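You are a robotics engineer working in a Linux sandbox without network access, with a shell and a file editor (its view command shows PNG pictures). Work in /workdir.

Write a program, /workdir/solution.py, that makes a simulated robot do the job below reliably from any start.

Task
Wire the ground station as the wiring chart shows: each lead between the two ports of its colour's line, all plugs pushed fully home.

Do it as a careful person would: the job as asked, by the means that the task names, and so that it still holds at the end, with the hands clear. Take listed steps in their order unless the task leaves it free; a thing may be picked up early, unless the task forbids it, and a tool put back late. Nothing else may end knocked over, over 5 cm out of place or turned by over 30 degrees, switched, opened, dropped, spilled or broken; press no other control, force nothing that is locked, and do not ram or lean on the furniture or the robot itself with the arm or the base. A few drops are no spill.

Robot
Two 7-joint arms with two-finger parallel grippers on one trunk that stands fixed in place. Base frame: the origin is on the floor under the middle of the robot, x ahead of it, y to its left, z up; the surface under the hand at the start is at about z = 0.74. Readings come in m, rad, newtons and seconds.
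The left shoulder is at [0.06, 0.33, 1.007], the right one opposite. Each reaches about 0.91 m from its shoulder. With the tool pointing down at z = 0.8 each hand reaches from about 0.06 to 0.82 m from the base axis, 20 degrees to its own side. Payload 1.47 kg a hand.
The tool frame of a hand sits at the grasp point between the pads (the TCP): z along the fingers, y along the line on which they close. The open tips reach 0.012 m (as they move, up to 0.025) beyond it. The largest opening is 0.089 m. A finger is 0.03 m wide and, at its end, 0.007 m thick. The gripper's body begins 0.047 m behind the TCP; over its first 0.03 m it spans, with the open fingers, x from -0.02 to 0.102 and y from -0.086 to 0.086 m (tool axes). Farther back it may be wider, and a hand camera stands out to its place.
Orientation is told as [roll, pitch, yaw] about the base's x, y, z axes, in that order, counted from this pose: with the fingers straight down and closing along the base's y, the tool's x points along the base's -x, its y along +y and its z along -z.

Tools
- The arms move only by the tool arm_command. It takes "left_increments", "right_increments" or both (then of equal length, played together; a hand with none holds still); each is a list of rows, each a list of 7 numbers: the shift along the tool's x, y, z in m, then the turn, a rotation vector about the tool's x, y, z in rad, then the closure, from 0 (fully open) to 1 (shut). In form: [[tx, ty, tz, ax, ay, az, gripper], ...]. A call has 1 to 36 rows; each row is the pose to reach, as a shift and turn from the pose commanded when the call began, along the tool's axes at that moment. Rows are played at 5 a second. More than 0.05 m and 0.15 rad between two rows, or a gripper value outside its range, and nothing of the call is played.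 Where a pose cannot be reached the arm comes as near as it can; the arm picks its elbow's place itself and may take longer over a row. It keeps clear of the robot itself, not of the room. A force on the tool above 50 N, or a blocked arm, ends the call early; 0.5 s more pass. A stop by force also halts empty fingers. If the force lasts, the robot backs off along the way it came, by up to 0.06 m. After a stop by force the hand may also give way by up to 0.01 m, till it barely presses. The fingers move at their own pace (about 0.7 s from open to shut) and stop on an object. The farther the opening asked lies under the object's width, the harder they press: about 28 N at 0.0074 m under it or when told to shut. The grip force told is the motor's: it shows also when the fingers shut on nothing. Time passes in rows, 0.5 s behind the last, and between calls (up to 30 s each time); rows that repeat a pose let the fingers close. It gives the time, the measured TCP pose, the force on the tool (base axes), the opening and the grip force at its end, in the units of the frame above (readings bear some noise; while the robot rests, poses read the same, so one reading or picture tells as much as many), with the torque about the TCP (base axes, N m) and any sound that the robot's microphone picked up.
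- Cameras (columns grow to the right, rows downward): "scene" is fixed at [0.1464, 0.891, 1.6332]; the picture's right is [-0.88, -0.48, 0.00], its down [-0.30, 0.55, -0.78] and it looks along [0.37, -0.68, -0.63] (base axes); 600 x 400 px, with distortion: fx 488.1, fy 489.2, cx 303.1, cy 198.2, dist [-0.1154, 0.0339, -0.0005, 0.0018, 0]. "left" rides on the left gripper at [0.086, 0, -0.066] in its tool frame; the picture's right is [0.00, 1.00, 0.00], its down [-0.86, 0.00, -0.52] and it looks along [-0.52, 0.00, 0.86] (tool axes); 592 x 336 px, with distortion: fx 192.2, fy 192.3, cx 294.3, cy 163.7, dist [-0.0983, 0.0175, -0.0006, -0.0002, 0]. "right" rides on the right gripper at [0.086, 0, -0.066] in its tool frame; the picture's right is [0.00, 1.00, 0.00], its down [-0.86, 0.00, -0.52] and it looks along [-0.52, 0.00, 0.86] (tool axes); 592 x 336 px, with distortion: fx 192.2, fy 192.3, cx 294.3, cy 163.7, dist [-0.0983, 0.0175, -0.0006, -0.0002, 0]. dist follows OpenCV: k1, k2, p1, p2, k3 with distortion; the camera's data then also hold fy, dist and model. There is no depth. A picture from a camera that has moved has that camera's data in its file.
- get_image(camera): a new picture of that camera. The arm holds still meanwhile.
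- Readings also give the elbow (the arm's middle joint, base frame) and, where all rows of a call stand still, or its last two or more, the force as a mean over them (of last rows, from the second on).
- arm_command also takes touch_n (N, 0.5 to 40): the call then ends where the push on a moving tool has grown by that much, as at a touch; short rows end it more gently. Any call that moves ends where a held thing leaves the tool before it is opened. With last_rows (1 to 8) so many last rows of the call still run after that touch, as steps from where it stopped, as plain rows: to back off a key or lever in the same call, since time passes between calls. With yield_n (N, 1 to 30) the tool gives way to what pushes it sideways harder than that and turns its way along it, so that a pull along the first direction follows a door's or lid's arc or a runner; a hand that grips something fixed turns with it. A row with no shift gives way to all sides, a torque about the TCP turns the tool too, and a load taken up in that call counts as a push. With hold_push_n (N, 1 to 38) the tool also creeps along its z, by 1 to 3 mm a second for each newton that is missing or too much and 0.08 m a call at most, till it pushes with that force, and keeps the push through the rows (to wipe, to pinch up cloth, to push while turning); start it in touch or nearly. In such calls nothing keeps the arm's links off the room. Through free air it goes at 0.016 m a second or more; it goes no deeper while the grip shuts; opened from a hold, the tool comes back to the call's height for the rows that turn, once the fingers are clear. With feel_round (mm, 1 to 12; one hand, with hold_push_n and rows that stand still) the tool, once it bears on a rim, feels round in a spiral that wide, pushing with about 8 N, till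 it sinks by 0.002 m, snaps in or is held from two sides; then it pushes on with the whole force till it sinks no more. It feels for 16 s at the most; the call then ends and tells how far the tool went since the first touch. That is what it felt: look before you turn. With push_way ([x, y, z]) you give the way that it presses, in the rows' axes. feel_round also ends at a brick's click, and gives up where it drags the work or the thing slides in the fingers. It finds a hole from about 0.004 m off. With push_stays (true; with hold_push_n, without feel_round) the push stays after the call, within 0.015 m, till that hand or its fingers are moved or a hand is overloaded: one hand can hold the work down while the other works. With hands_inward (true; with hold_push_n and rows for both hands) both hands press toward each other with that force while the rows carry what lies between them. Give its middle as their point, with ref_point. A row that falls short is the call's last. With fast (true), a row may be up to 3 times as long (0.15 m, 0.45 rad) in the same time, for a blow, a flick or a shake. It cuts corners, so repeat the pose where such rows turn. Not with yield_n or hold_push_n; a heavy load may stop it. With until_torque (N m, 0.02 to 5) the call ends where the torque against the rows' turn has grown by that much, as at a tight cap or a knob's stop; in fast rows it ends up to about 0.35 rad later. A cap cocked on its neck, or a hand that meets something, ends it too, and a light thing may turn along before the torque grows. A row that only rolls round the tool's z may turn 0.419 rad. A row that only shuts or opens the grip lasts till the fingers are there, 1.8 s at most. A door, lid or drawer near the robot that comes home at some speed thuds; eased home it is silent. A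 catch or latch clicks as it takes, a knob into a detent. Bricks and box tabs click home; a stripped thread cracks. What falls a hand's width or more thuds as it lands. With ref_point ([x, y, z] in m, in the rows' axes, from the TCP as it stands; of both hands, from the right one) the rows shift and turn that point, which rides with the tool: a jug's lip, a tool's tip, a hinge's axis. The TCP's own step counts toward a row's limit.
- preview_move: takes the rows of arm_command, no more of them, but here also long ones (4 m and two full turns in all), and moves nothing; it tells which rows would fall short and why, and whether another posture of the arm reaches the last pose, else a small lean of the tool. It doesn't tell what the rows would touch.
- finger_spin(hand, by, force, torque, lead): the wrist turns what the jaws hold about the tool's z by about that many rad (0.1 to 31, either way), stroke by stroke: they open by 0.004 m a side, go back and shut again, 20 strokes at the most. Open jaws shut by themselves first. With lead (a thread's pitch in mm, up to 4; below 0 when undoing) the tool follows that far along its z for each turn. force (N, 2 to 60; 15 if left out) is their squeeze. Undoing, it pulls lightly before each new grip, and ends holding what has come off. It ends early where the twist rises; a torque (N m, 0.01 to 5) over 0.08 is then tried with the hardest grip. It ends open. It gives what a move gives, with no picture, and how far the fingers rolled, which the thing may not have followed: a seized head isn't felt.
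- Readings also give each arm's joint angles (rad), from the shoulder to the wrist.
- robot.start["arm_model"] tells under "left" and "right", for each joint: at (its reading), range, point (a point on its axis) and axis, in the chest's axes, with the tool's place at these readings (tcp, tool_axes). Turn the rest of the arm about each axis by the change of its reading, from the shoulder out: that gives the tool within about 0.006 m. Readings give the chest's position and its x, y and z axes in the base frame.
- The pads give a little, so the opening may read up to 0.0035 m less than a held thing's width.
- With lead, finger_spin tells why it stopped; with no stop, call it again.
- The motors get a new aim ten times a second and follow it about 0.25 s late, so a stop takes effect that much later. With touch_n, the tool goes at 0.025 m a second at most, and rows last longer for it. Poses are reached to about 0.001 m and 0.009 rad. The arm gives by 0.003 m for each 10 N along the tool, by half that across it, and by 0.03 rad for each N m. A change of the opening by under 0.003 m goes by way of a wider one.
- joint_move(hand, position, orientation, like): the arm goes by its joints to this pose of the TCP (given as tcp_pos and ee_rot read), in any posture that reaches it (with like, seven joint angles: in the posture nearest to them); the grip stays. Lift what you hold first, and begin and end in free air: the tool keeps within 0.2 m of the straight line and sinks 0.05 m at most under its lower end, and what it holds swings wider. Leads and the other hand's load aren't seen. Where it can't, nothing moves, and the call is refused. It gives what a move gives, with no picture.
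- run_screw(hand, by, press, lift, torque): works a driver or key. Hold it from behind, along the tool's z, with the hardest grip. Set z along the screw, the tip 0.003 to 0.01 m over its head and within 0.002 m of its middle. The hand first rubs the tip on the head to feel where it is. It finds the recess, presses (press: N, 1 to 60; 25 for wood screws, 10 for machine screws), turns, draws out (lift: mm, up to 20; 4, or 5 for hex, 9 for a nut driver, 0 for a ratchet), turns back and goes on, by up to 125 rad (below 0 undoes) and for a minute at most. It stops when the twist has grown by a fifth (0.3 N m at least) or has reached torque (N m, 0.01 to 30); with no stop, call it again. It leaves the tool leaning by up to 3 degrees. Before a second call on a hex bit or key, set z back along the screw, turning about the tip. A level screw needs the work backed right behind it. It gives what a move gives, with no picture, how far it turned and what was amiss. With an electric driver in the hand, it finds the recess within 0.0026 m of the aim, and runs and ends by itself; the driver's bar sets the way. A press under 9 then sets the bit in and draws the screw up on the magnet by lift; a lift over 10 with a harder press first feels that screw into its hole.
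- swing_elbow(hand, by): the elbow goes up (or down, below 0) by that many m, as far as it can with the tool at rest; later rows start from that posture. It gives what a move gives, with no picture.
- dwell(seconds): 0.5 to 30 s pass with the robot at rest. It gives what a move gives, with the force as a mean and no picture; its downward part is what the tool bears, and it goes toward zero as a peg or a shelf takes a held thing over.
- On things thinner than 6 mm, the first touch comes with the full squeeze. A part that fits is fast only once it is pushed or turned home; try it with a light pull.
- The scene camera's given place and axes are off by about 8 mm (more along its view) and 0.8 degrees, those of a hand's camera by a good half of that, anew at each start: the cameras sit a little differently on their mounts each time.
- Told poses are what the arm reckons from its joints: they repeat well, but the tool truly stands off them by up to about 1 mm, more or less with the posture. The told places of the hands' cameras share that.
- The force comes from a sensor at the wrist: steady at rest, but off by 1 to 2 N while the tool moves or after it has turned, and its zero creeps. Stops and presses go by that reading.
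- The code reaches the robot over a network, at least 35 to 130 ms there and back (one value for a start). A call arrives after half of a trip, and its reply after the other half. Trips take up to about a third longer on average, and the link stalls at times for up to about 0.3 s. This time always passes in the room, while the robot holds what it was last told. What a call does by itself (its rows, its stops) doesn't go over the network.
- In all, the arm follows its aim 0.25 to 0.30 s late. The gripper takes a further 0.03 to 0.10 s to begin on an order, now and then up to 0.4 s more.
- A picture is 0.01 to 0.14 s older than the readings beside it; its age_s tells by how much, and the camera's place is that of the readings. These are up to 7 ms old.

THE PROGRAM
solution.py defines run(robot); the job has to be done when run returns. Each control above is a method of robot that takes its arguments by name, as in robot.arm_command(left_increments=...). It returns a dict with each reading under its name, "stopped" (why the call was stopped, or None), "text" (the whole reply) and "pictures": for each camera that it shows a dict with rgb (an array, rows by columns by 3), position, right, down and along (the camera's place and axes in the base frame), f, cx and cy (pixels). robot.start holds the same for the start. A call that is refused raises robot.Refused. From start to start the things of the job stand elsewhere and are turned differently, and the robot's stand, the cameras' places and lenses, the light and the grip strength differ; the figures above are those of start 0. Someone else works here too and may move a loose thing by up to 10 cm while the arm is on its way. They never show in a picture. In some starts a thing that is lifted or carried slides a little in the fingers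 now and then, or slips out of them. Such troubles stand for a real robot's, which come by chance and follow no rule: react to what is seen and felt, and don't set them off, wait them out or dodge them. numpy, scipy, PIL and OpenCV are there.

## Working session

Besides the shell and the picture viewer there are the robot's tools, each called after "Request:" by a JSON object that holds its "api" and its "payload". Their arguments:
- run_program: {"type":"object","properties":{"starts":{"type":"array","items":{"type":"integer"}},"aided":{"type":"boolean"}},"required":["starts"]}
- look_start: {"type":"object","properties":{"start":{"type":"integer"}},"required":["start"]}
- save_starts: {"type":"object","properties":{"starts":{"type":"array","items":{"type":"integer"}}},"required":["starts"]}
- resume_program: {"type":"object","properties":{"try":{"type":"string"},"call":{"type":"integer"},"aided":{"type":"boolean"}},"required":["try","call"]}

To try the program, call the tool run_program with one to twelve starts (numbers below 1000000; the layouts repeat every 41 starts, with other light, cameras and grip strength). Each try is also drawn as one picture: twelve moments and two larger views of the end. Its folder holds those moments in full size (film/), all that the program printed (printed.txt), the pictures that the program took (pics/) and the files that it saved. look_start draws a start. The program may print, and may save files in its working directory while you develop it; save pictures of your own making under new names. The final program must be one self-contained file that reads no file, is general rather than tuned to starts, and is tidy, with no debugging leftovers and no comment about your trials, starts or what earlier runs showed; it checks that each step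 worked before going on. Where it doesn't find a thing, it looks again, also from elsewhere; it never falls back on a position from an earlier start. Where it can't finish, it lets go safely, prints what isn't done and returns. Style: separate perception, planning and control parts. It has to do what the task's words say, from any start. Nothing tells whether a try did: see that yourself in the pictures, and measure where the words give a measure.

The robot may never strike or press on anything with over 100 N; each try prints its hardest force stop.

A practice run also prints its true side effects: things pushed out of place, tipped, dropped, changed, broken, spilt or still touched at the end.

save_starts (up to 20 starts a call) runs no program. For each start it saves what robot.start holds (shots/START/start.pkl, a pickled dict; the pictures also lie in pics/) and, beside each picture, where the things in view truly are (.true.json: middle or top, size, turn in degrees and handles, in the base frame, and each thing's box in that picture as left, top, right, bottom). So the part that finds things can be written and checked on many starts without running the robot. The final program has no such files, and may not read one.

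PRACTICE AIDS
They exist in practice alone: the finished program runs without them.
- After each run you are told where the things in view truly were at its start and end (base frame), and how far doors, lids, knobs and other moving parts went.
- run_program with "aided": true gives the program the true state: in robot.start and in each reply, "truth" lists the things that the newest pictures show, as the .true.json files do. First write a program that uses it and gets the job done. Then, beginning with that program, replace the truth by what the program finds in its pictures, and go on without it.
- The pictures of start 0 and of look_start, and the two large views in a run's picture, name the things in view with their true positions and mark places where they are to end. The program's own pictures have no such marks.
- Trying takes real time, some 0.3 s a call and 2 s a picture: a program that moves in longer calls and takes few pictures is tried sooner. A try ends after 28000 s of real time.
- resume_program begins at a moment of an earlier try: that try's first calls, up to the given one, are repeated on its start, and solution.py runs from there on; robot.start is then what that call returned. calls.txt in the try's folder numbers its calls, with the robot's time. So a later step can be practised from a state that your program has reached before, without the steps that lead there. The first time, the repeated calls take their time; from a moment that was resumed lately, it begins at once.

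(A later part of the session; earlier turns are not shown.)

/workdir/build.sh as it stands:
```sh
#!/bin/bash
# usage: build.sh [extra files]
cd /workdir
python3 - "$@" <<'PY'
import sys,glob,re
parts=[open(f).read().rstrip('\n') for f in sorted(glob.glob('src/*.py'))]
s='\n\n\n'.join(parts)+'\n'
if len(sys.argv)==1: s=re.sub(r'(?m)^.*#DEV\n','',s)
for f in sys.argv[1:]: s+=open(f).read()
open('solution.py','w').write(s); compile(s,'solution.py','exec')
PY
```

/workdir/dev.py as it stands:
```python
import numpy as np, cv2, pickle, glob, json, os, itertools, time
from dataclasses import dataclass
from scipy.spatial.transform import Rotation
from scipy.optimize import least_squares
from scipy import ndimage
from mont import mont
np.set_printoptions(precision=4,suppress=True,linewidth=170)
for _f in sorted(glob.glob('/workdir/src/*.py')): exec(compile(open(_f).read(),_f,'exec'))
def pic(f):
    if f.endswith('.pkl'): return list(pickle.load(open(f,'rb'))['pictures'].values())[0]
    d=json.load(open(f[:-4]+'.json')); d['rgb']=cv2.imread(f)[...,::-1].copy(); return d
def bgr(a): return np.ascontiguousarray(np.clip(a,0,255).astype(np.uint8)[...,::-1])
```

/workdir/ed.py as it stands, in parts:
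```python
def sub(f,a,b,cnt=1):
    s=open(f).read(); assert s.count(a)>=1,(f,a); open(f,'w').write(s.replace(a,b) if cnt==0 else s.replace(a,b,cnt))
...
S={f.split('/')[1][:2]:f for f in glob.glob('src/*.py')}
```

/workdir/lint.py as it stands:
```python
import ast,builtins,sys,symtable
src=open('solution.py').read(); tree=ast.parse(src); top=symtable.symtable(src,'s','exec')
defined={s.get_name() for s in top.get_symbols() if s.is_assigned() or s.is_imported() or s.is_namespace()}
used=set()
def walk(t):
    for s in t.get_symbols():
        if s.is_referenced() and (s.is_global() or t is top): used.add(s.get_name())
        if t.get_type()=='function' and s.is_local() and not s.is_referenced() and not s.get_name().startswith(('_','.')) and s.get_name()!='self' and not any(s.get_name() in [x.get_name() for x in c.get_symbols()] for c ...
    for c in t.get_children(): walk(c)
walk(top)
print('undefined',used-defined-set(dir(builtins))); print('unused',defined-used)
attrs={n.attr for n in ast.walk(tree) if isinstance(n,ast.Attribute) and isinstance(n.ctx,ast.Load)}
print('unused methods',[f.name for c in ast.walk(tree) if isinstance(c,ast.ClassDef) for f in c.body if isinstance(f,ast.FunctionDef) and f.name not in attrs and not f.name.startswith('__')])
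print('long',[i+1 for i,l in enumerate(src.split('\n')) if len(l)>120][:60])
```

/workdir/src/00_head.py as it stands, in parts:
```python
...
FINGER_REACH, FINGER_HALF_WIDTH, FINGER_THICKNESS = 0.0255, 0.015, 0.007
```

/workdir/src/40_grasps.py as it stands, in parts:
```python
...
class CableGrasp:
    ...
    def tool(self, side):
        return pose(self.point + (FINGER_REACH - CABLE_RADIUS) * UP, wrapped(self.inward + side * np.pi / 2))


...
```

```bash
cd /workdir && cat src/00_head.py src/10_geometry.py src/50_arms.py
```

```text
"""Wires the ground station: reads the chart, then plugs each lead into the ports of its colour.

Once the ports are found, all places are told in the station's frame: its origin lies on the table
under the middle of the row of ports, x points into the ports, y to the left and z up.
"""

from collections import Counter
from dataclasses import dataclass, field
from itertools import combinations, permutations, product, takewhile

import cv2
import numpy as np
from scipy.ndimage import gaussian_filter1d, median_filter
from scipy.optimize import least_squares
from scipy.signal import find_peaks
from scipy.sparse import coo_matrix
from scipy.sparse.csgraph import connected_components, dijkstra
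from scipy.spatial import cKDTree
from scipy.spatial.transform import Rotation

# The equipment, in metres.
TOLD_TABLE = 0.74
MAT_DEPTH, MAT_HALF_WIDTH = 0.33, 0.33
PORT_COUNT, PORT_HEIGHT = 10, 0.034
RING_RADIUS, HOLE_RADIUS = 0.008, 0.0038
CHART_DISTANCE = 0.24
BODY_LENGTH, BODY_WIDTH = 0.030, 0.012
CABLE_LENGTH, CABLE_RADIUS = 0.386, 0.002
COLOURS = ("red", "yellow", "green", "blue", "black")
HUES = {"red": -0.02, "yellow": 0.98, "green": 2.34, "blue": -2.41}
SATURATIONS = {"red": 0.56, "yellow": 0.57, "green": 0.47, "blue": 0.52}
PIN_LENGTH = {"red": 0.010, "blue": 0.010, "black": 0.010, "yellow": 0.014, "green": 0.014}

# The robot.
HANDS = ("left", "right")
SIDE = {"left": 1.0, "right": -1.0}
OTHER = {"left": "right", "right": "left"}
SHOULDER = np.array([0.06, 0.33, 1.007])
FULL_OPENING, WORK_OPENING, NARROW_OPENING = 0.0888, 0.023, 0.012
FINGER_REACH, FINGER_HALF_WIDTH, FINGER_THICKNESS = 0.0255, 0.015, 0.007
# ============================================================================ geometry

AHEAD, LEFT, UP = np.eye(3)
FINGERS_DOWN = np.diag([-1.0, 1.0, -1.0])


def length(vectors):
    return np.linalg.norm(vectors, axis=-1)


def unit(vectors):
    return vectors / np.maximum(length(vectors), 1e-12)[..., None]


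def wrapped(angle):
    return (angle + np.pi) % (2 * np.pi) - np.pi


def ramp(value, none, full):
    return np.clip((value - none) / (full - none), 0, 1)


def heading(yaw):
    return np.array([np.cos(yaw), np.sin(yaw), 0.0])


def bearing(vector):
    return np.arctan2(vector[1], vector[0])


def attitude(angles):
    """The axes, as columns, of something turned by [yaw, tilt, roll]; tilt raises its front."""
    return Rotation.from_euler("ZYX", np.asarray(angles) * [1, -1, 1]).as_matrix()


def pose(position, yaw=0.0, tilt=0.0, roll=0.0):
    """A pose. A tool's fingers point down and, by tilt, ahead along yaw."""
    return np.array([*position, yaw, tilt, roll], float)


def tool_axes(tool):
    return attitude(tool[..., 3:]) @ FINGERS_DOWN


def shifted(tool, shift):
    return tool + np.r_[shift, 0, 0, 0]


def at_height(tool, height):
    return shifted(tool, (height - tool[2]) * UP)


def held_back(tool, distance):
    """The pose, drawn back if it is nearer to the ports than that."""
    return shifted(tool, min(0, -distance - tool[0]) * AHEAD)


def pose_carrying(offset, point, yaw, tilt):
    """The tool pose that brings the point at offset (tool axes) to point."""
    tool = pose(point, yaw, tilt)
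    return shifted(tool, -tool_axes(tool) @ offset)


def nearest_pose(poses, tool):
    return length((np.array(poses) - tool) * [1, 1, 1, 0.05, 0.05, 0.05]).argmin()


def distances(points, others):
    """How far each point lies from the nearest of the others."""
    return cKDTree(others).query(points)[0] if len(others) else np.full(np.shape(points)[:-1], np.inf)


def run_along(line):
    return np.r_[0, np.cumsum(length(np.diff(line, axis=0)))]


def resampled(line, count):
    """So many points, evenly spaced along a line through the given ones."""
    run = run_along(line)
    return np.column_stack([np.interp(np.linspace(0, run[-1], count), run, axis) for axis in np.transpose(line)])


def main_direction(points):
    return np.linalg.svd(points - points.mean(0), full_matrices=False)[2][0]


class Frame:
    """A level frame, given by its origin and yaw in the robot's base frame."""

    def __init__(self, origin=(0, 0, 0), yaw=0.0):
        self.origin, self.yaw, self.axes = np.array(origin, float), yaw, attitude([yaw, 0, 0])

    def to_base(self, points):
        return self.origin + np.asarray(points) @ self.axes.T

    def from_base(self, points):
        return (np.asarray(points) - self.origin) @ self.axes


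class View:
    """A hand camera's picture; mount is the camera's offset (shift, turn) from its told place."""

    def __init__(self, picture, tool, frame, mount):
        self.rgb = np.asarray(picture["rgb"], np.float32)
        self.tool = tool
        self.focal = np.array([picture["f"], picture.get("fy", picture["f"])])
        self.centre = np.array([picture["cx"], picture["cy"]])
        self.dist = np.array(picture.get("dist", np.zeros(5)), float)
        axes = np.column_stack([picture["right"], picture["down"], picture["along"]])
        self.told_axes = frame.axes.T @ Rotation.from_matrix(axes).as_matrix()
        self.told_position = frame.from_base(picture["position"])
        self.remount(mount)

    def remount(self, mount):
        self.position = self.told_position + self.told_axes @ mount[:3]
        self.axes = self.told_axes @ Rotation.from_rotvec(mount[3:]).as_matrix()

    def _distorted(self, flat):
        k1, k2, p1, p2, k3 = self.dist
        x, y = flat[..., 0], flat[..., 1]
        r2 = x * x + y * y
        gain = 1 + r2 * (k1 + r2 * (k2 + r2 * k3))
        return np.stack([x * gain + 2 * p1 * x * y + p2 * (r2 + 2 * x * x),
                         y * gain + p1 * (r2 + 2 * y * y) + 2 * p2 * x * y], -1)

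    def project(self, points):
        local = (np.asarray(points) - self.position) @ self.axes
        flat = np.clip(local[..., :2] / np.maximum(local[..., 2:], 1e-6), -3, 3)
        return self._distorted(flat) * self.focal + self.centre

    def rays(self, pixels):
        seen = (np.asarray(pixels, float) - self.centre) / self.focal
        flat = seen.copy()
        for _ in range(20):
            flat += 0.9 * (seen - self._distorted(flat))
        return unit(np.concatenate([flat, np.ones_like(flat[..., :1])], -1) @ self.axes.T)

    def on_level(self, pixels, height):
        rays = self.rays(pixels)
        return self.position + rays * (height - self.position[2]) / np.minimum(rays[..., 2:], -1e-3)

    def pixel_size(self, points):
        return (points - self.position) @ self.axes[:, 2] / self.focal[0]

    def inside(self, pixels):
        return ((pixels >= 0) & (pixels <= np.array(self.rgb.shape[1::-1]) - 1)).all(-1)


def sample(image, pixels, outside=0.0):
    """The values of an image at an array of pixels, which has at least two axes besides the last."""
    table = pixels.reshape(len(pixels), -1, 2).astype(np.float32)
    values = cv2.remap(image, table, None, cv2.INTER_LINEAR, borderValue=[outside] * 4)
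    return values.reshape(pixels.shape[:-1] + image.shape[2:])
# ============================================================================ control: arms

USUAL_JOINTS = [1.3, -0.6, -0.8, 2.3, -0.4, 1.3, -2.4]
TURNED_JOINTS = [-1.3, -0.4, 1.2, 2.3, 0.4, 1.3, 2.9]
POSTURES = {"main": ([0.40, 0.22, 1.0], USUAL_JOINTS), "turned": ([0.40, 0.35, 1.0], TURNED_JOINTS),
            "parked": ([0.33, 0.52, 1.05], USUAL_JOINTS), "aloft": ([0.40, 0.1, 1.08], USUAL_JOINTS)}
TRAVEL_HEIGHT = 0.25


class Setback(Exception):
    """A step did not work."""


class Arms:
    """Moves the hands along paths of poses and keeps track of the poses commanded."""

    def __init__(self, robot):
        self.robot, self.readings, self.heard = robot, robot.start, ""
        self.closure = {hand: 0.0 for hand in HANDS}
        self.aim = {hand: np.zeros(6) for hand in HANDS}
        self.posture = dict.fromkeys(HANDS)
        self.calibrate(Frame(), {hand: np.zeros(6) for hand in HANDS})

    def calibrate(self, frame, mounts):
        self.frame, self.mounts = frame, mounts
        self.aim = {hand: self.measured(hand) for hand in HANDS}

    def measured(self, hand):
        roll, pitch, yaw = self.readings[hand + "_ee_rot"]
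        yaw = self.aim[hand][3] + wrapped(yaw - self.frame.yaw - self.aim[hand][3])
        return pose(self.frame.from_base(self.readings[hand + "_tcp_pos"]), yaw, -pitch, roll)

    def width(self, hand):
        return self.readings[hand + "_width"]

    def look(self, hand):
        picture = self.robot.get_image(camera=hand)["pictures"][hand]
        return View(picture, self.measured(hand), self.frame, self.mounts[hand])

    def _steps(self, hand, path, stride, swing=0.12):
        steps, last = [], self.aim[hand]
        for goal in path:
            count = max(length(goal[:3] - last[:3]) / stride, length(goal[3:] - last[3:]) / swing, 1)
            steps += list(np.linspace(last, goal, int(np.ceil(count - 1e-6)) + 1)[1:])
            last = goal
        return steps

    def _rows(self, steps):
        rows = {}
        for hand, poses in steps.items():
            poses, axes = np.array(poses), tool_axes(self.aim[hand])
            rows[hand + "_increments"] = np.column_stack([
                (poses[:, :3] - self.aim[hand][:3]) @ axes, Rotation.from_matrix(axes.T @ tool_axes(poses)).as_rotvec(),
                np.full(len(poses), self.closure[hand])]).tolist()
        return rows

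    def can_reach(self, hand, path):
        try:
            reply = self.robot.preview_move(**self._rows({hand: self._steps(hand, path, 1.0, 0.8)}))
        except self.robot.Refused:
            return False
        return "fall short" not in reply["text"]

    def play(self, paths, stride=0.045, rest=0, **options):
        """Plays the hands' paths together; returns why they did not get to the end, or None."""
        steps = {hand: self._steps(hand, path, stride) for hand, path in paths.items()}
        count = max(map(len, steps.values())) + rest
        steps = {hand: poses + poses[-1:] * (count - len(poses)) for hand, poses in steps.items()}
        self.heard = ""
        self.posture.update(dict.fromkeys(paths))
        for first in range(0, count, 24):
            part = {hand: poses[first:first + 24] for hand, poses in steps.items()}
            try:
                self.readings = self.robot.arm_command(**self._rows(part), **options)
            except self.robot.Refused as refusal:
                raise Setback(f"a move was refused ({refusal})") from refusal
            self.heard += str(self.readings.get("heard", ""))
            behind = [hand for hand, poses in part.items() if not self._followed(hand, poses)]
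            if self.readings["stopped"] or behind:
                return self.readings["stopped"] or f"the {behind[0]} hand fell short"
        return None

    def _followed(self, hand, poses):
        """Works out the pose commanded after a call that was to play poses; tells whether the hand is there."""
        start, self.aim[hand] = self.aim[hand], poses[-1]
        reached = self.measured(hand)
        if self.readings["stopped"]:
            line = np.concatenate([np.linspace(a, b, 50) for a, b in zip([start] + poses, poses)])
            self.aim[hand] = line[nearest_pose(line, reached)]
        there = "out of reach" not in self.readings["text"] and length((reached - self.aim[hand])[:3]) < 0.02
        if not there or "now the measured one" in self.readings["text"]:
            self.aim[hand] = reached
        return there

    def follow(self, hand, path, stride=0.045, rest=0):
        """Plays one hand's path, going on past poses that the arm only comes near."""
        for _ in range(4):
            steps = self._steps(hand, path, stride)
            trouble = self.play({hand: path}, stride, rest)
            if not trouble or self.readings["stopped"]:
                break
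            path = steps[nearest_pose(steps, self.aim[hand]) + 2:] or steps[-1:]
        return trouble

    def move(self, hand, path, stride=0.045, rest=0):
        """Follows a path that has to be followed to its end."""
        trouble = self.follow(hand, path, stride, rest)
        if trouble:
            raise Setback(trouble)

    def feel(self, hand, goal, newtons, stride):
        """Goes toward goal until the hand meets that force; tells whether it did."""
        return bool(self.play({hand: [goal]}, stride=stride, touch_n=newtons))

    def set_opening(self, hand, opening):
        """Takes effect with the hand's next move."""
        self.closure[hand] = float(np.clip(1 - opening / FULL_OPENING, 0, 1))

    def grip(self, hand, opening):
        self.set_opening(hand, opening)
        self.play({hand: [self.aim[hand]]}, rest=1)

    def settle(self, hand, path, stride):
        """Follows a path through free air; later moves make up for what the hand is off at its end."""
        self.move(hand, path, stride=stride, rest=2)
        self.aim[hand] = self.measured(hand)

    def rise(self, hand):
        """Lifts a hand to where it can travel freely; tells whether it is that high."""
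        tool = self.aim[hand]
        if tool[2] < TRAVEL_HEIGHT - 0.01:
            self.follow(hand, [at_height(tool, max(tool[2], 0.1)), at_height(held_back(tool, 0.11), TRAVEL_HEIGHT)])
        return self.aim[hand][2] > TRAVEL_HEIGHT - 0.08

    def take_posture(self, hand, posture):
        """Brings a hand's arm into one of the postures; tells whether it could."""
        if self.posture[hand] != posture and self.rise(hand):
            (x, y, z), joints = POSTURES[posture]
            try:
                self.readings = self.robot.joint_move(hand=hand, position=[x, SIDE[hand] * y, z],
                                                      orientation=[0, 0, 0], like=joints)
            except self.robot.Refused as refusal:
                print(f"The {hand} arm cannot take its {posture} posture: {refusal}")
                return False
            self.aim[hand] = np.zeros(6)
            self.aim[hand] = self.measured(hand)
            self.posture[hand] = None if self.readings["stopped"] else posture
        return self.posture[hand] == posture

    def come_home(self):
        for hand in sorted(HANDS, key=lambda hand: SIDE[hand] * self.aim[hand][1]):
            self.take_posture(hand, "main")

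    def choose(self, options, attempt=0):
        """Makes ready for the first option within reach and returns it; later attempts start later."""
        first = attempt % max(len(options), 1)
        options = options[first:] + options[:first]
        for posture, hand in product(("main", "turned"), dict.fromkeys(option.hand for option in options)):
            if self.take_posture(OTHER[hand], "parked") and self.take_posture(hand, posture):
                for option in options:
                    if option.hand == hand and self.can_reach(hand, option.path):
                        return option
        return None
```

```bash
cd /workdir && cat src/60_looking.py src/70_handling.py src/80_job.py
```

```text
# ============================================================================ control: looking


def look_with_both(arms, left_pose, middle):
    """Takes a view with each hand, at poses that mirror each other about the line y = middle."""
    goals = {hand: shifted(left_pose * [1, side, 1, side, 1, side], middle * LEFT) for hand, side in SIDE.items()}
    if arms.play({hand: [goal] for hand, goal in goals.items()}, rest=2):
        for hand, goal in goals.items():
            arms.play({hand: [goal]}, rest=2)
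    return [(hand, arms.look(hand)) for hand in HANDS]


def survey_ports(arms):
    """Finds the ports, calibrates the hand cameras on them and sets the station's frame."""

    def sighted(left_pose, middle):
        return [(hand, view, find_rings(view)) for hand, view in look_with_both(arms, left_pose, middle)]

    for ahead, middle, farther in ((0.40, 0.0, 0.0), (0.44, 0.06, 0.02), (0.37, -0.06, -0.015)):
        rings = sighted(pose([ahead, 0.19, TOLD_TABLE + 0.24], 0, 0.45), middle)
        for back, aside, *angles in ((0.10, 0.15, 0, 0.55, 0), (0.10, 0.2, 0, 0.5, 0.25), (0.12, 0.22, -0.45, 0.3, 0),
                                     (0.10, 0.2, 0, 0.5, -0.25), (0.12, 0.19, 0.45, 0.35, 0)):
            row = ring_row([place for _, _, places in rings for place in places], 1)
            print("rough row", len(row), [len(places) for _, _, places in rings])  #DEV
            if len(row) < 3:
                break
            rings += sighted(pose([np.median(row[:, 0]) - back - farther, aside, TOLD_TABLE + 0.115], *angles),
                             row[[0, -1], 1].mean())
        measured = measure_ports(rings)
        if measured:
            mounts, ports = measured
            print("mounts", {hand: mount.round(5).tolist() for hand, mount in mounts.items()})  #DEV
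            print("ports", ports.round(5).tolist())  #DEV
            arms.calibrate(station_frame(ports), mounts)
            return arms.frame.from_base(ports)
    raise Setback("the row of ports was not found")


def read_chart(arms, ports):
    """For each colour, its left and its right port."""
    readings = []
    for back, aside, height in ((0.06, 0.16, 0.30), (0.03, 0.15, 0.33), (0.09, 0.2, 0.32), (0.04, 0.22, 0.28)):
        for _, view in look_with_both(arms, pose([-back, aside, height], -0.15, 0.95), 0.0):
            readings += chart_readings(view, ports)
        wiring = agreed_wiring(readings)
        print("chart", Counter(readings))  #DEV
        if wiring:
            return {colour: ports[np.array(wiring) == colour] for colour in COLOURS}
    raise Setback("the wiring chart could not be read")


def overview(arms, offset=0.0):
    """Sights of the whole mat; offset moves all viewpoints."""
    for hand in HANDS:
        arms.set_opening(hand, WORK_OPENING)
    return [Sight(view)
            for back, tilt, middle in ((0.11, 0.1, 0.09), (0.28, -0.1, 0.09), (0.28, -0.1, -0.09), (0.11, 0.1, -0.09))
            for _, view in look_with_both(arms, pose([-back, 0.18, 0.18], 0, tilt), middle + offset)]


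def look_closely(arms, hand, colour, plug):
    """The plug as it lies now, seen from three places near it."""
    sights = []
    for ahead, aside, up in ((0.03, 0.07, 0.115), (0.03, -0.07, 0.115), (-0.035, 0, 0.075)):
        place = Frame(plug.pose[:3], plug.pose[3]).to_base([ahead, SIDE[hand] * aside, up])
        tool = pose(np.minimum(place, [-0.06, 1, 1]), plug.pose[3], TILT)
        while not clear_of_devices(shifted(tool, 0.01 * AHEAD)):
            tool = shifted(tool, -0.005 * AHEAD)
        arms.play({hand: [tool]}, rest=2)
        sights.append(Sight(arms.look(hand)))
    seen = fit_plug(sights, colour, plug.pose)
    print("CLOSE", colour, plug.pose, round(plug.likeness, 2), seen.pose, round(seen.likeness, 2))  #DEV
    if seen.likeness < 0.6 * plug.likeness or length(seen.tail - plug.tail) > 0.008:
        raise Setback(f"the {colour} plug is no longer where it was seen")
    return seen


def confirm_cable(arms, hand, lead, point):
    """Checks from where the hand is that the cable still runs through point as it did."""
    near = lead.line[length(lead.line - point) < 0.06]
    around = 0.002 * np.array(list(product((-1, 0, 1), repeat=3)))
    strengths = Sight(arms.look(hand)).strength_at(lead.colour, near[:, None] + around).max(1)
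    print("CONFIRM", lead.colour, np.isfinite(strengths).mean(), known_mean(strengths.clip(0, 0.6)) / 0.6)  #DEV
    if np.isfinite(strengths).any() and known_mean(strengths.clip(0, 0.6)) < 0.4:
        raise Setback(f"the {lead.colour} lead is no longer where it was seen")
# ============================================================================ control: handling

PLUG_WIDTHS, CABLE_WIDTHS = (0.0105, 0.0135), (0.0008, 0.0052)
SPRING_ROOM = 0.02  # A bent cable that is let go this high cannot spring up past the pads.
CREEP = 0.0014
PROBE_FORCE, SEATING_FORCE = 6, 17
PROBE_OFFSETS = 0.002 * np.array([(0, 0, 0), (0, 0, 1), (0, 0, -1), (0, 1, 0), (0, -1, 0), (0, 0, 2), (0, 0, -2),
                                  (0, 1, 1), (0, -1, 1), (0, 1, -1), (0, -1, -1)])


def holds(arms, hand, widths):
    return widths[0] < arms.width(hand) < widths[1]


def come_down(arms, hand, tool, overshoot):
    """Feels the way down to a pose, or a little beyond it."""
    arms.move(hand, [shifted(tool, 0.045 * UP), shifted(tool, 0.017 * UP)], stride=0.025)
    if arms.feel(hand, shifted(tool, -overshoot * UP), 3, CREEP):
        if arms.aim[hand][2] > tool[2] + 0.0025:
            raise Setback("a finger came down on something")
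        arms.move(hand, [shifted(arms.aim[hand], 0.0008 * UP)])


def take_hold(arms, hand, tool, widths, overshoot):
    """Comes down to a grasp and shuts the fingers on something of that width."""
    come_down(arms, hand, tool, overshoot)
    arms.grip(hand, 0)
    if not holds(arms, hand, widths):
        width = arms.width(hand)
        arms.grip(hand, WORK_OPENING)
        raise Setback(f"the fingers shut to {width * 1000:.1f} mm")


def carry(arms, hand, path, widths, rest):
    arms.move(hand, path, stride=0.02, rest=rest)
    if not holds(arms, hand, widths):
        raise Setback("the lead slipped out of the fingers")


def let_go(arms, hand):
    arms.grip(hand, WORK_OPENING)
    tool = arms.aim[hand]
    arms.play({hand: [shifted(tool, 0.05 * UP - 0.02 * np.sin(tool[4]) * heading(tool[3]))]}, stride=0.02)


def lower(arms, hand):
    """Takes a hand down to the table, backing away once a hanging lead touches; tells whether it got there."""
    top = held_back(arms.aim[hand], 0.09)
    touching = at_height(top, min(top[2], 0.85 * HANGING_LENGTH))
    low = held_back(at_height(top, 0.05), min(0.7 * touching[2] - top[0], MAT_DEPTH - 0.04))
    arms.follow(hand, [top, touching, low], stride=0.02)
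    arms.feel(hand, at_height(arms.aim[hand], 0.031), 3, 0.004)
    return arms.aim[hand][2] < 0.06


def set_down(arms, hand):
    """Lowers whatever the hand holds onto the table and lets go; an arm that is stuck takes another posture."""
    if arms.width(hand) > CABLE_WIDTHS[0] and not lower(arms, hand):
        arms.follow(hand, [shifted(arms.aim[hand], 0.07 * UP)], stride=0.02)
        if arms.aim[hand][2] > TRAVEL_HEIGHT:
            arms.take_posture(hand, "aloft")
        lower(arms, hand)
    let_go(arms, hand)


def rake(arms, options, attempt):
    """Draws the shut fingers over the table along one of the options; False if none is within reach."""
    choice = arms.choose(options, attempt)
    if not choice:
        return False
    hand, (above, start, end) = choice.hand, choice.path
    print("FREE rake", hand, start, end)  #DEV
    arms.set_opening(hand, 0)
    arms.move(hand, [above])
    come_down(arms, hand, start, 0)
    arms.feel(hand, at_height(end, arms.aim[hand][2] + 0.0005), 4, 0.003)
    let_go(arms, hand)
    return True


def move_cable(arms, lead, options, attempt):
    """Takes a lead by its cable along one of the options; False if none is within reach."""
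    choice = arms.choose(options, attempt)
    if not choice:
        return False
    hand, path = choice.hand, choice.path
    print("SHIFT" if len(path) > 7 else "FREE", lead.colour, hand, path[1], path[-1], choice.opening)  #DEV
    arms.move(hand, path[:1], rest=2)
    confirm_cable(arms, hand, lead, path[1][:3] - FINGER_REACH * UP)
    arms.set_opening(hand, choice.opening)
    take_hold(arms, hand, path[1], CABLE_WIDTHS, 0.004)
    for first in range(2, len(path) - 1, 3):
        carry(arms, hand, path[:-1][first:first + 3], CABLE_WIDTHS, 5)
        first == 5 and SNAP(hand)  #DEV
    arms.feel(hand, path[-1], 3, 0.004)
    arms.move(hand, [shifted(path[-1], SPRING_ROOM * UP)], stride=0.01)
    let_go(arms, hand)
    return True


class HeldPlug:
    """A plug that a hand takes up from the pose where it lies."""

    def __init__(self, arms, hand, colour, lying):
        self.arms, self.hand, self.colour = arms, hand, colour
        take_hold(arms, hand, plug_grasp(lying), PLUG_WIDTHS, 0.0015)
        tool = arms.measured(hand)
        self.offset = (lying[:3] - tool[:3]) @ tool_axes(tool) * [1, 0, 1]
        self.tilt = tool[4] - lying[4]
        INHAND(self, "gripped")  #DEV

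    def tool_at(self, middle):
        return pose_carrying(self.offset, middle, 0, self.tilt)

    def bring(self, middle):
        """Carries the plug over everything on the table, to end heading for the ports."""
        start, goal = self.arms.aim[self.hand], self.tool_at(middle)
        aloft = [at_height(held_back(tool, 0.085), 0.095) for tool in (start, goal)]
        carry(self.arms, self.hand, aloft + [goal], PLUG_WIDTHS, 1)

    def insert(self, port):
        """Finds the hole by touch and pushes the plug in; returns the gap that is left, None if it did not enter."""
        arms, hand, pin = self.arms, self.hand, PIN_LENGTH[self.colour]
        home = self.tool_at(port - BODY_LENGTH / 2 * AHEAD)
        self.bring(port - 0.055 * AHEAD)
        INHAND(self, "brought", port)  #DEV
        for offset in PROBE_OFFSETS:
            start = shifted(home, offset - (pin + 0.005) * AHEAD)
            arms.settle(hand, [start], 0.01)
            arms.move(hand, [start])
            for force, depth in ((PROBE_FORCE, 0.002), (SEATING_FORCE, 0.012)):
                arms.feel(hand, shifted(home, offset + depth * AHEAD), force, CREEP)
                gap = home[0] - arms.measured(hand)[0]
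                print("PUSH", offset * 1000, force, round(gap * 1000, 1), arms.heard)  #DEV
                if gap > pin - 0.001:
                    break
            if "snap" in arms.heard or gap < pin - 0.004:
                return gap
            if not holds(arms, hand, PLUG_WIDTHS):
                raise Setback("the plug slipped out of the fingers")
            arms.move(hand, [start], stride=0.005)
        return None


def press_home(arms, hand, port, gap=0.0):
    """Grips a plug that stands about gap out of its port and pushes it; returns how far it went in."""
    tool = plug_grasp(pose(port - (BODY_LENGTH / 2 + max(gap, 0.004)) * AHEAD - 0.003 * UP))
    take_hold(arms, hand, tool, PLUG_WIDTHS, 0)
    start = arms.measured(hand)[0]
    arms.feel(hand, shifted(arms.aim[hand], 0.02 * AHEAD), SEATING_FORCE, CREEP)
    travel = arms.measured(hand)[0] - start
    print("PRESS", port, round(travel * 1000, 1), arms.heard)  #DEV
    let_go(arms, hand)
    return travel


def plug_in(arms, colour, plug, port, attempt):
    """Puts a loose plug in a port; False if no hand reaches both."""
    choice = arms.choose(plug_options(arms.frame, plug, port), attempt)
    if not choice:
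        return False
    hand, path = choice.hand, choice.path
    lying = resting(look_closely(arms, hand, colour, plug))
    if not arms.can_reach(hand, path[1:]) and arms.choose([choice]):
        arms.move(hand, path[:1])
    gap = HeldPlug(arms, hand, colour, lying).insert(port)
    if gap is None:
        raise Setback(f"the {colour} plug did not go into its port")
    snapped = "snap" in arms.heard
    let_go(arms, hand)
    for _ in range(3):
        if snapped and gap < 0.002:
            break
        travel = press_home(arms, hand, port, gap)
        gap, snapped = gap - travel, travel < 0.001 or "snap" in arms.heard
    SEATED(arms, hand, colour, port)  #DEV
    return True
# ============================================================================ control: the job

MOST_ROUNDS, MOST_SETBACKS_IN_A_ROW = 55, 12


class Job:
    """Looks, takes one step, and looks again, until all plugs are home."""

    def __init__(self, arms):
        self.arms = arms
        self.wiring = {}
        self.seats = {colour: set() for colour in COLOURS}
        self.pressed = set()
        self.toil = Counter()
        self.setbacks = 0

    def work(self):
        self.arms.come_home()
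        self.wiring = read_chart(self.arms, survey_ports(self.arms))
        self.wire()

    def wire(self):
        for number in range(MOST_ROUNDS):
            leads = self.look(number)
            if not self.undone() or self.setbacks == MOST_SETBACKS_IN_A_ROW:
                return
            try:
                if any(len(lead.seats) < 2 for lead in leads):
                    self.pressed.clear()
                    self.take_step(leads)
                else:
                    self.press_all()
                self.setbacks = 0
            except Setback as setback:
                print(f"Setback: {setback}.")
                self.setbacks += 1
                self.let_go()

    def undone(self):
        return [f"the {colour} lead's {side} plug "
                + ("has not had its last press" if seat in self.seats[colour] else "is not plugged in")
                for colour in COLOURS for seat, side in enumerate(HANDS) if (colour, seat) not in self.pressed]

    def let_go(self):
        for hand in HANDS:
            if self.arms.closure[hand] == 1:
                set_down(self.arms, hand)

    def look(self, number):
        """The leads as they lie; where one is not seen whole, it also looks from other places."""
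        self.arms.come_home()
        sights = []
        for offset in np.array([0.0, 0.045]) - 0.015 * (number % 3):
            sights += overview(self.arms, offset)
            leads = find_leads(sights, self.wiring, self.seats)
            SEEN(self, number, leads)  #DEV
            if sum(lead.seen_whole for lead in leads) == len(COLOURS):
                break
        for lead in leads:
            self.seats[lead.colour] = set(lead.seats)
        self.pressed = {(colour, seat) for colour, seat in self.pressed if seat in self.seats[colour]}
        return leads

    def take_step(self, leads):
        """Takes the first step of the agenda that turns out to be possible."""
        agenda = Agenda(leads, self.arms.frame, self.toil)
        for refusals in range(8):
            step = agenda.next_step()
            ways = self.ways_to_plug(step, leads) if step.spot is None else self.ways_to_shift(step, leads, refusals)
            if any(way(step, leads) for way in ways):
                return
            agenda.bar(step)
        raise Setback("no step is within reach")

    def ways_to_shift(self, step, leads, refusals):
        """A lead is nudged where it cannot be lifted, and now and then where lifting it keeps failing."""
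        lead = step.lead
        self.toil[lead.colour, "shift"] += 0.1
        if self.setbacks % 3 == 2:
            return self.nudge, self.shift
        liftable = any(can_lift(self.arms.frame, hand, lead, grasp)
                       for grasp in shortlist(cable_grasps(lead, leads)) for hand in HANDS)
        return (self.shift,) if liftable and refusals < 3 else (self.shift, self.nudge)

    def ways_to_plug(self, step, leads):
        """A second plug that is hemmed in is freed first; every third attempt goes about it the other way round."""
        lead = step.lead
        self.toil[lead.colour, "plug"] += 1
        hemmed_in = bool(hindrances(step.plug, lead, leads)) != (self.toil[lead.colour, "plug"] % 3 == 0)
        if lead.seats:
            return (self.free, self.plug) if hemmed_in else (self.plug, self.free)
        return () if hemmed_in else (self.plug,)

    def shift(self, step, leads):
        options = shift_options(self.arms.frame, step.lead, leads, SPOTS[step.spot])
        moved = move_cable(self.arms, step.lead, options, self.setbacks)
        if moved:
            self.toil[step.lead.colour, step.spot] += 0.5
            self.toil[step.lead.colour, "plug"] = 0
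        return moved

    def nudge(self, step, leads):
        return self.drag(step.lead, leads, nudge_options(self.arms.frame, step.lead, leads))

    def free(self, step, leads):
        return self.drag(step.lead, leads, freeing_options(self.arms.frame, step.lead, leads, step.plug, step.seat))

    def drag(self, lead, leads, options):
        """Moves a lead along one of the options, or else rakes it away from the devices."""
        return (move_cable(self.arms, lead, options, self.setbacks)
                or rake(self.arms, raking_options(self.arms.frame, lead, leads), self.setbacks))

    def plug(self, step, leads):
        lead = step.lead
        plugged = ("place" not in hindrances(step.plug, lead, leads)
                   and plug_in(self.arms, lead.colour, step.plug, lead.ports[step.seat], self.setbacks))
        if plugged:
            self.seats[lead.colour].add(step.seat)
            self.toil[lead.colour, "plug"] = 0
        return plugged

    def press_all(self):
        """Presses each plug once more, since a tug on its cable may have drawn it out a little."""
        arms = self.arms
        ends = {(colour, seat) for colour in COLOURS for seat in self.seats[colour]} - self.pressed
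        hand = None
        for colour, seat in sorted(ends, key=lambda end: self.wiring[end[0]][end[1], 1]):
            port = self.wiring[colour][seat]
            tool = plug_grasp(seated_pose(port))
            path = [shifted(tool, 0.05 * UP - 0.01 * AHEAD), tool]
            hands = nearest_hands(arms.frame, port)
            if hand != hands[0] or not arms.can_reach(hand, path):
                if hand:
                    arms.play({hand: [shifted(arms.aim[hand], 0.04 * UP - 0.07 * AHEAD)]})
                path.insert(0, shifted(tool, 0.08 * UP - 0.07 * AHEAD))
                choice = arms.choose([Option(hand, path) for hand in hands])
                if not choice:
                    raise Setback("a port is beyond reach")
                hand = choice.hand
            arms.move(hand, path[:-1])
            SEATED(arms, hand, colour, port)  #DEV
            if any(press_home(arms, hand, port) < 0.0015 for _ in range(3)):
                self.pressed.add((colour, seat))
            SEATED(arms, hand, colour, port)  #DEV


def run(robot):
    job = Job(Arms(robot))
    for stage in (job.work, job.let_go, job.arms.come_home):
        try:
            stage()
        except (Setback, robot.Refused) as setback:
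            print(f"Stopped: {setback}.")
    print("Not done: " + "; ".join(job.undone()) + "." if job.undone() else "All leads are wired as the chart shows.")
```

```bash
cd /workdir && python3 - <<'E'
from ed import *
sub(S['70'], '''    """Feels the way down to a pose, or a little beyond it."""''', '''    """Feels the way down to a pose, or a little beyond it, unless the table comes first."""''')
sub(S['70'], "if arms.aim[hand][2] > tool[2] + 0.0025:", "if arms.aim[hand][2] > max(tool[2], FINGER_REACH) + 0.0025:")
E
./build.sh && python3 lint.py | tail -4; cat src/45_order.py; cat /tmp/sim400.txt | tail
```

```text
undefined set()
unused {'run'}
unused methods []
long []
# ============================================================================ planning: order of work

PLUG_POINTS = [0, 1, 2, 3, -4, -3, -2, -1]
BEND_POINTS = [19, 20, 21]
SPOT_DEPTHS = (-0.328, -0.305, -0.28)
SPOTS = [pose([x, y, 0], yaw) for x in SPOT_DEPTHS for y in np.arange(-0.28, 0.281, 0.02)
         for yaw in (0, 0.4, -0.4) if abs(y + 0.2 * np.sin(yaw)) < 0.281]
NEAR_SPOTS = length(np.array(SPOTS)[:, None] - SPOTS) < 0.022
NUDGE, ANOTHER_SHIFT, NEVER = 1.0, 1.7, 100.0


@dataclass
class Step:
    """Either shifts a lead to the spot with this number or puts a plug in the port at seat."""
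    lead: Lead
    spot: int = None
    plug: Plug = None
    seat: int = None


def outline(left, right, cable):
    """Points along a lead, from the pin of its left plug to that of its right one."""
    spine = np.linspace(0.02, -0.013, 4)
    return np.r_[left.along(spine), resampled(cable, 33), right.along(spine[::-1])]


def loop_outline(left, right):
    """The outline that a lead takes between two plugs which head the same way."""
    share = np.linspace(0, 1, 40)[:, None]
    cables = [left.tail + (right.tail - left.tail) * share ** 2 * (3 - 2 * share)
              - 4 * depth * share * (1 - share) * heading(left.pose[3]) for depth in np.arange(0.03, 0.2, 0.005)]
    return outline(left, right, min(cables, key=lambda cable: abs(run_along(cable)[-1] - CABLE_LENGTH)))


def left_to_right(lead):
    """A lead's plugs and line in the order that leaves its loop untwisted; the line's ends stand for unseen plugs."""
    line = lead.line
    plugs = lead.plugs + [Plug(pose(line[end], bearing(line[end] - line[inner]))) for end, inner in ((0, 5), (-1, -6))
                          ][len(lead.plugs):]
    in_order = plugs[0].seat == 0 if lead.seats else winding(line) > 0
    return (plugs, line) if in_order else (plugs[::-1], line[::-1])


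class Gaps:
    """Looks up how far points lie from each of many outlines, seen from above."""
    CELL, CORNER, SHAPE = 0.005, -0.5, (101, 201)

    def __init__(self, outlines):
        self.fields = []
        for points in outlines:
            empty = cv2.polylines(np.ones(self.SHAPE, np.uint8), [self._cells(points)[:, ::-1]], False, 0)
            self.fields.append(cv2.distanceTransform(empty, cv2.DIST_L2, 5).ravel() * self.CELL)

    def _cells(self, points):
        return np.round((points[..., :2] - self.CORNER) / self.CELL).astype(np.int32)

    def __call__(self, groups):
        """For each group of points and each outline, the least gap."""
        cells = np.ravel_multi_index(np.moveaxis(self._cells(groups), -1, 0), self.SHAPE, "clip")
        return np.transpose([field[cells].min(1) for field in self.fields])


class Agenda:
    """Chooses the next step, so that no lead has to be pulled out from under another one.

    It rehearses every order of wiring, with the shifts that the order needs. A berth is a number for a
    way that a lead can lie: first the spots, then the leads as they lie now, then their plugged loops.
    Costs are counted in shifts; toil holds what earlier attempts at (colour, "shift", "plug" or a spot) add.
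    """

    def __init__(self, leads, frame, toil):
        self.leads, self.frame, self.toil = {lead.colour: lead for lead in leads}, frame, toil
        self.now = {colour: len(SPOTS) + number for number, colour in enumerate(self.leads)}
        self.wired = {colour: berth + len(leads) for colour, berth in self.now.items()}
        laid = [Plug(pose([0.183, side * 0.044, BODY_WIDTH / 2])) for side in (1, -1)]
        self.plugs = [[Plug(pose(Frame(spot[:3], spot[3]).to_base(plug.pose[:3]), spot[3])) for plug in laid]
                      for spot in SPOTS] + [left_to_right(lead)[0] for lead in leads]
        laid = loop_outline(*laid)
        lying = [outline(*plugs, line) for plugs, line in map(left_to_right, leads)]
        loops = [now if len(lead.seats) == 2 else loop_outline(*(Plug(seated_pose(port)) for port in lead.ports))
                 for lead, now in zip(leads, lying)]
        outlines = np.array([Frame(spot[:3], spot[3]).to_base(laid) for spot in SPOTS] + lying)
        gaps = Gaps([*outlines, *loops])
        self.aside = outlines[:, PLUG_POINTS, 1].mean(1)
        self.touch = ramp(gaps(outlines), 0.03, 0.005)
        self.crowding = ramp(gaps(outlines[:, PLUG_POINTS]), 0.045, 0.015)
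        self.hemming = 1.5 * self.crowding + 2 * self.crowding ** 4
        self.bend_crowding = ramp(gaps(outlines[:, BEND_POINTS]), 0.032, 0.01)
        self.sweep = {lead.colour: ramp(gaps(np.hstack([outlines + share * (loop - outlines)
                                                        for share in (0.25, 0.5, 0.75)])), 0.02, 0.005)
                      for lead, loop in zip(leads, loops)}
        self.pickable = np.array([[[abs(plug.pose[3]) < 1.3 and within_reach(frame, hand, plug_grasp(plug.pose))
                                    for hand in HANDS] for plug in plugs] for plugs in self.plugs])
        self.wiring = {lead.colour: self._wiring_costs(lead) for lead in leads}
        self.hindrances = {lead.colour: [hindrances(plug, lead, leads) for plug in plugs]
                           for lead, plugs in zip(leads, self.plugs[len(SPOTS):])}
        self.handling = np.array([self._spot_costs(spot) for spot in SPOTS]
                                 + [self._lift_costs(lead, leads) for lead in leads])
        self.handling_alone = {lead.colour: self._lift_costs(lead, [other for other in leads if other.seats])
                               for lead in leads}
        self.barred = {colour: NEAR_SPOTS @ [float(toil[colour, spot]) for spot in range(len(SPOTS))]
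                       for colour in self.leads}
        self.refusals = Counter()

    def _spot_costs(self, spot):
        """For each hand, what it costs to lay a lead at a spot or to lift it from there."""
        path = laying_path(CableGrasp(spot[:3], spot[3]), 1, spot)
        reached = np.array([[within_reach(self.frame, hand, tool) for tool in path[:2] + path[-1:]] for hand in HANDS])
        return 0.2 * abs(spot[3]) + 4 * abs(spot[0] - SPOT_DEPTHS[1]) + NEVER * ~reached.all(1)

    def _lift_costs(self, lead, leads):
        """For each hand, what it costs to lift a lead from among these leads, if need be after a nudge."""
        if lead.seats:
            return [NEVER] * len(HANDS)
        grasps = cable_grasps(lead, leads)
        costs = [next((grasp.cost for grasp in shortlist(grasps) if can_lift(self.frame, hand, lead, grasp)), NEVER)
                 for hand in HANDS]
        if min(costs) == NEVER:
            costs = [next((NUDGE + 4 * grasp.offset for grasp in grasps
                           if within_reach(self.frame, hand, grasp.tool(1))), NEVER) for hand in HANDS]
        if min(costs) == NEVER and raking_options(self.frame, lead, leads):
            costs = [2 * NUDGE] * len(HANDS)
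        return costs

    def _wiring_costs(self, lead):
        """For each berth, what it costs to wire the lead from there, beginning at the left or the right port."""
        poses = np.array([[plug.pose for plug in plugs] for plugs in self.plugs])
        at_ports = [[within_reach(self.frame, hand, plug_grasp(pose(port))) for hand in HANDS] for port in lead.ports]
        unreachable = ~(self.pickable & at_ports).any(2).all(1)
        twisted = poses[:, 0, 1] < poses[:, 1, 1]
        waiting = poses[:, ::-1, :3] - (lead.ports - 0.04 * AHEAD)
        drag = ((length(waiting) - 0.16).clip(0) / 0.1) ** 2
        crossing = 5 * ramp(waiting[..., 1] * [1, -1], -0.05, 0.0)
        inner_first = 0.15 * (np.abs(lead.ports[:, 1]) > np.abs(lead.ports[::-1, 1]))
        askew = 0.2 * (poses[..., 3] ** 2).sum(1)
        return drag + crossing + inner_first + (5 * unreachable + 3 * twisted + askew)[:, None]

    def _shift(self, colour, order, berths, steps, waiting=()):
        """Rehearses shifting a lead, after those that lie on it, to the spot that suits the order; gives the cost."""
        cost = 0
        for other in self._on_top(colour, berths):
            if other in waiting or colour in self._on_top(other, berths):
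                cost += 0.3
            elif min(self._lifting(other, berths)) >= NEVER:
                cost += 2.5
            elif other in self._on_top(colour, berths):
                cost += self._shift(other, order, berths, steps, (*waiting, colour))
        lifting = self._lifting(colour, berths)
        before = order[:order.index(colour)]
        finished = [self.wired[other] for other in self.leads if other not in order[len(before):]]
        del berths[colour]
        staying = (self.wiring[colour].min(1) + self.hemming[:, finished].sum(1)
                   + 1.5 * self.crowding[:, list(berths.values())].sum(1))
        moving_on = (ANOTHER_SHIFT + 2 * np.abs(self.aside - self.leads[colour].ports[:, 1].mean())
                     + 4 * self.bend_crowding[:, list(berths.values())].sum(1))
        in_the_way = self.touch[:, [self.wired[other] for other in before]]
        outlook = np.minimum(staying + 4 * in_the_way.sum(1), moving_on) + 6 * in_the_way[:, :1].sum(1)
        effort = (1 + self.toil[colour, "shift"] + (self.handling + lifting).min(1)
                  + 0.15 * self.touch[:, finished].sum(1))
        for other, berth in berths.items():
            effort = (effort + self.touch[:, berth] * (10 if other in waiting else 1) + self.bend_crowding[:, berth]
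                      + 0.5 * (self.crowding[:, berth] + self.crowding[berth, :len(effort)]))
            outlook = outlook + 1.5 * self.touch[:, berth] * (other in before)
        berths[colour] = int(((effort + outlook)[:len(SPOTS)] + self.barred[colour]).argmin())
        steps.append(Step(self.leads[colour], spot=berths[colour]))
        return cost + effort[berths[colour]] + self.barred[colour][berths[colour]]

    def _lifting(self, colour, berths):
        """For each hand, what it costs to lift a lead from its berth; it is easier once its neighbours are gone."""
        berth = berths[colour]
        others = [berths[other] for other in berths if other != colour]
        alone = berth == self.now[colour] and not self.touch[berth, others].any()
        return self.handling_alone[colour] if alone else self.handling[berth]

    def _on_top(self, colour, berths):
        """The unwired leads that lie on this one; berths lists the leads in the order in which they were laid."""
        later = list(berths)[list(berths).index(colour) + 1:]
        return [other for other, berth in berths.items() if (
            other in later and self.touch[berths[colour], berth] > 0.8 if berth < len(SPOTS)
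            else berths[colour] == self.now[colour] and other in self.leads[colour].beneath)]

    def _trouble(self, colour, berths):
        """What it costs to wire a lead from its berth, as the others lie."""
        berth = berths[colour]
        others = [berths[other] for other in berths if other != colour]
        cost = 6 * self.touch[others, self.wired[colour]].sum() + 1.2 * self.sweep[colour][berth, others].sum()
        if self.leads[colour].seats:
            return cost + self.toil[colour, "plug"]
        cost += self._seat_costs(colour, berths).min() + 3 * len(self._on_top(colour, berths))
        if berth == self.now[colour]:
            return cost + self.toil[colour, "plug"]
        finished = [self.wired[other] for other in self.leads if other not in berths]
        return cost + 1.5 * self.crowding[berth, others].sum() + self.hemming[berth, finished].sum()

    def _seat_costs(self, colour, berths):
        """What it costs to begin a lead at its left or its right port, given what hinders either plug."""
        gone = {other for other in berths if berths[other] != self.now[other]}
        hindered = np.array([0 if colour in gone else len(found - gone) for found in self.hindrances[colour]])
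        return self.wiring[colour][berths[colour]] + np.maximum(8 * hindered, 4.5 * hindered[::-1])

    def _rehearse(self, order):
        """The cost and the steps of wiring the leads in this order; trouble counts more the sooner it comes."""
        berths, steps, cost = {colour: self.now[colour] for colour in order}, [], 0
        while order:
            colour = order[0]
            options = [(self._trouble(colour, berths), 0, berths, [])]
            for other in order if len(steps) < 20 else ():
                if options[0][0] > 1 and (other == colour or self._in_the_way(other, colour, berths)):
                    after, shifts = dict(berths), []
                    effort = self._shift(other, order, after, shifts)
                    options.append((effort + self._trouble(colour, after), effort, after, shifts))
            trouble, effort, berths, shifts = min(options, key=lambda option: option[0])
            cost, steps = cost + (effort if shifts else trouble * (1 + 0.04 * len(order))), steps + shifts
            if not shifts:
                lead = self.leads[colour]
                seat = 1 - lead.seats[0] if lead.seats else int(self._seat_costs(colour, berths).argmin())
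                steps.append(Step(lead, plug=self.plugs[berths.pop(colour)][seat], seat=seat))
                order = order[1:]
                cost += 3 * sum(bool(self.leads[other].seats) for other in order)
        return cost, steps

    def _in_the_way(self, other, colour, berths):
        return (self.touch[berths[other], self.wired[colour]] + self.sweep[colour][berths[colour], berths[other]]
                + self.crowding[berths[colour], berths[other]] > 0 or other in self._on_top(colour, berths))

    def next_step(self):
        unfinished = [colour for colour, lead in self.leads.items() if len(lead.seats) < 2]
        _, steps = min(map(self._rehearse, permutations(unfinished)),
                       key=lambda rehearsal: rehearsal[0] + self.refusals[rehearsal[1][0].lead.colour] ** 2 / 4)
        print("AGENDA", round(_, 2), *[f"{s.lead.colour}:" + (f"seat{s.seat}" if s.spot is None else "(%.3f,%.2f,%.1f)" % tuple(SPOTS[s.spot][[0, 1, 3]])) for s in steps])  #DEV
        return steps[0]

    def bar(self, step):
        """Steers away from a step that turned out to be beyond reach, and from the hand that was to take it."""
        colour = step.lead.colour
        self.refusals[colour] += 1
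        if step.spot is not None:
            self.barred[colour] += 3 * NEAR_SPOTS[step.spot]
            for lifting in self.handling[self.now[colour]], self.handling_alone[colour]:
                lifting[(self.handling[step.spot] + lifting).argmin()] += 2 / self.refusals[colour] ** 2
```

```bash
cd /workdir && for i in $(seq 1 55); do pgrep -f "sim.py 160" >/dev/null || break; sleep 10; done; tail -20 /tmp/sim400.txt
```

```text
(no output)
```

```bash
cd /workdir && rm -rf src_v5 && cp -r src src_v5 && ./build.sh devwrap.py && tail -5 solution.py; df -h /workdir | tail -1
```

```text
    SPY = _Spy(robot)
    try:
        _run(SPY)
    except Exception:
        print(_tb.format_exc())
/dev/vda        252G  6.7G   75G   9% /
```

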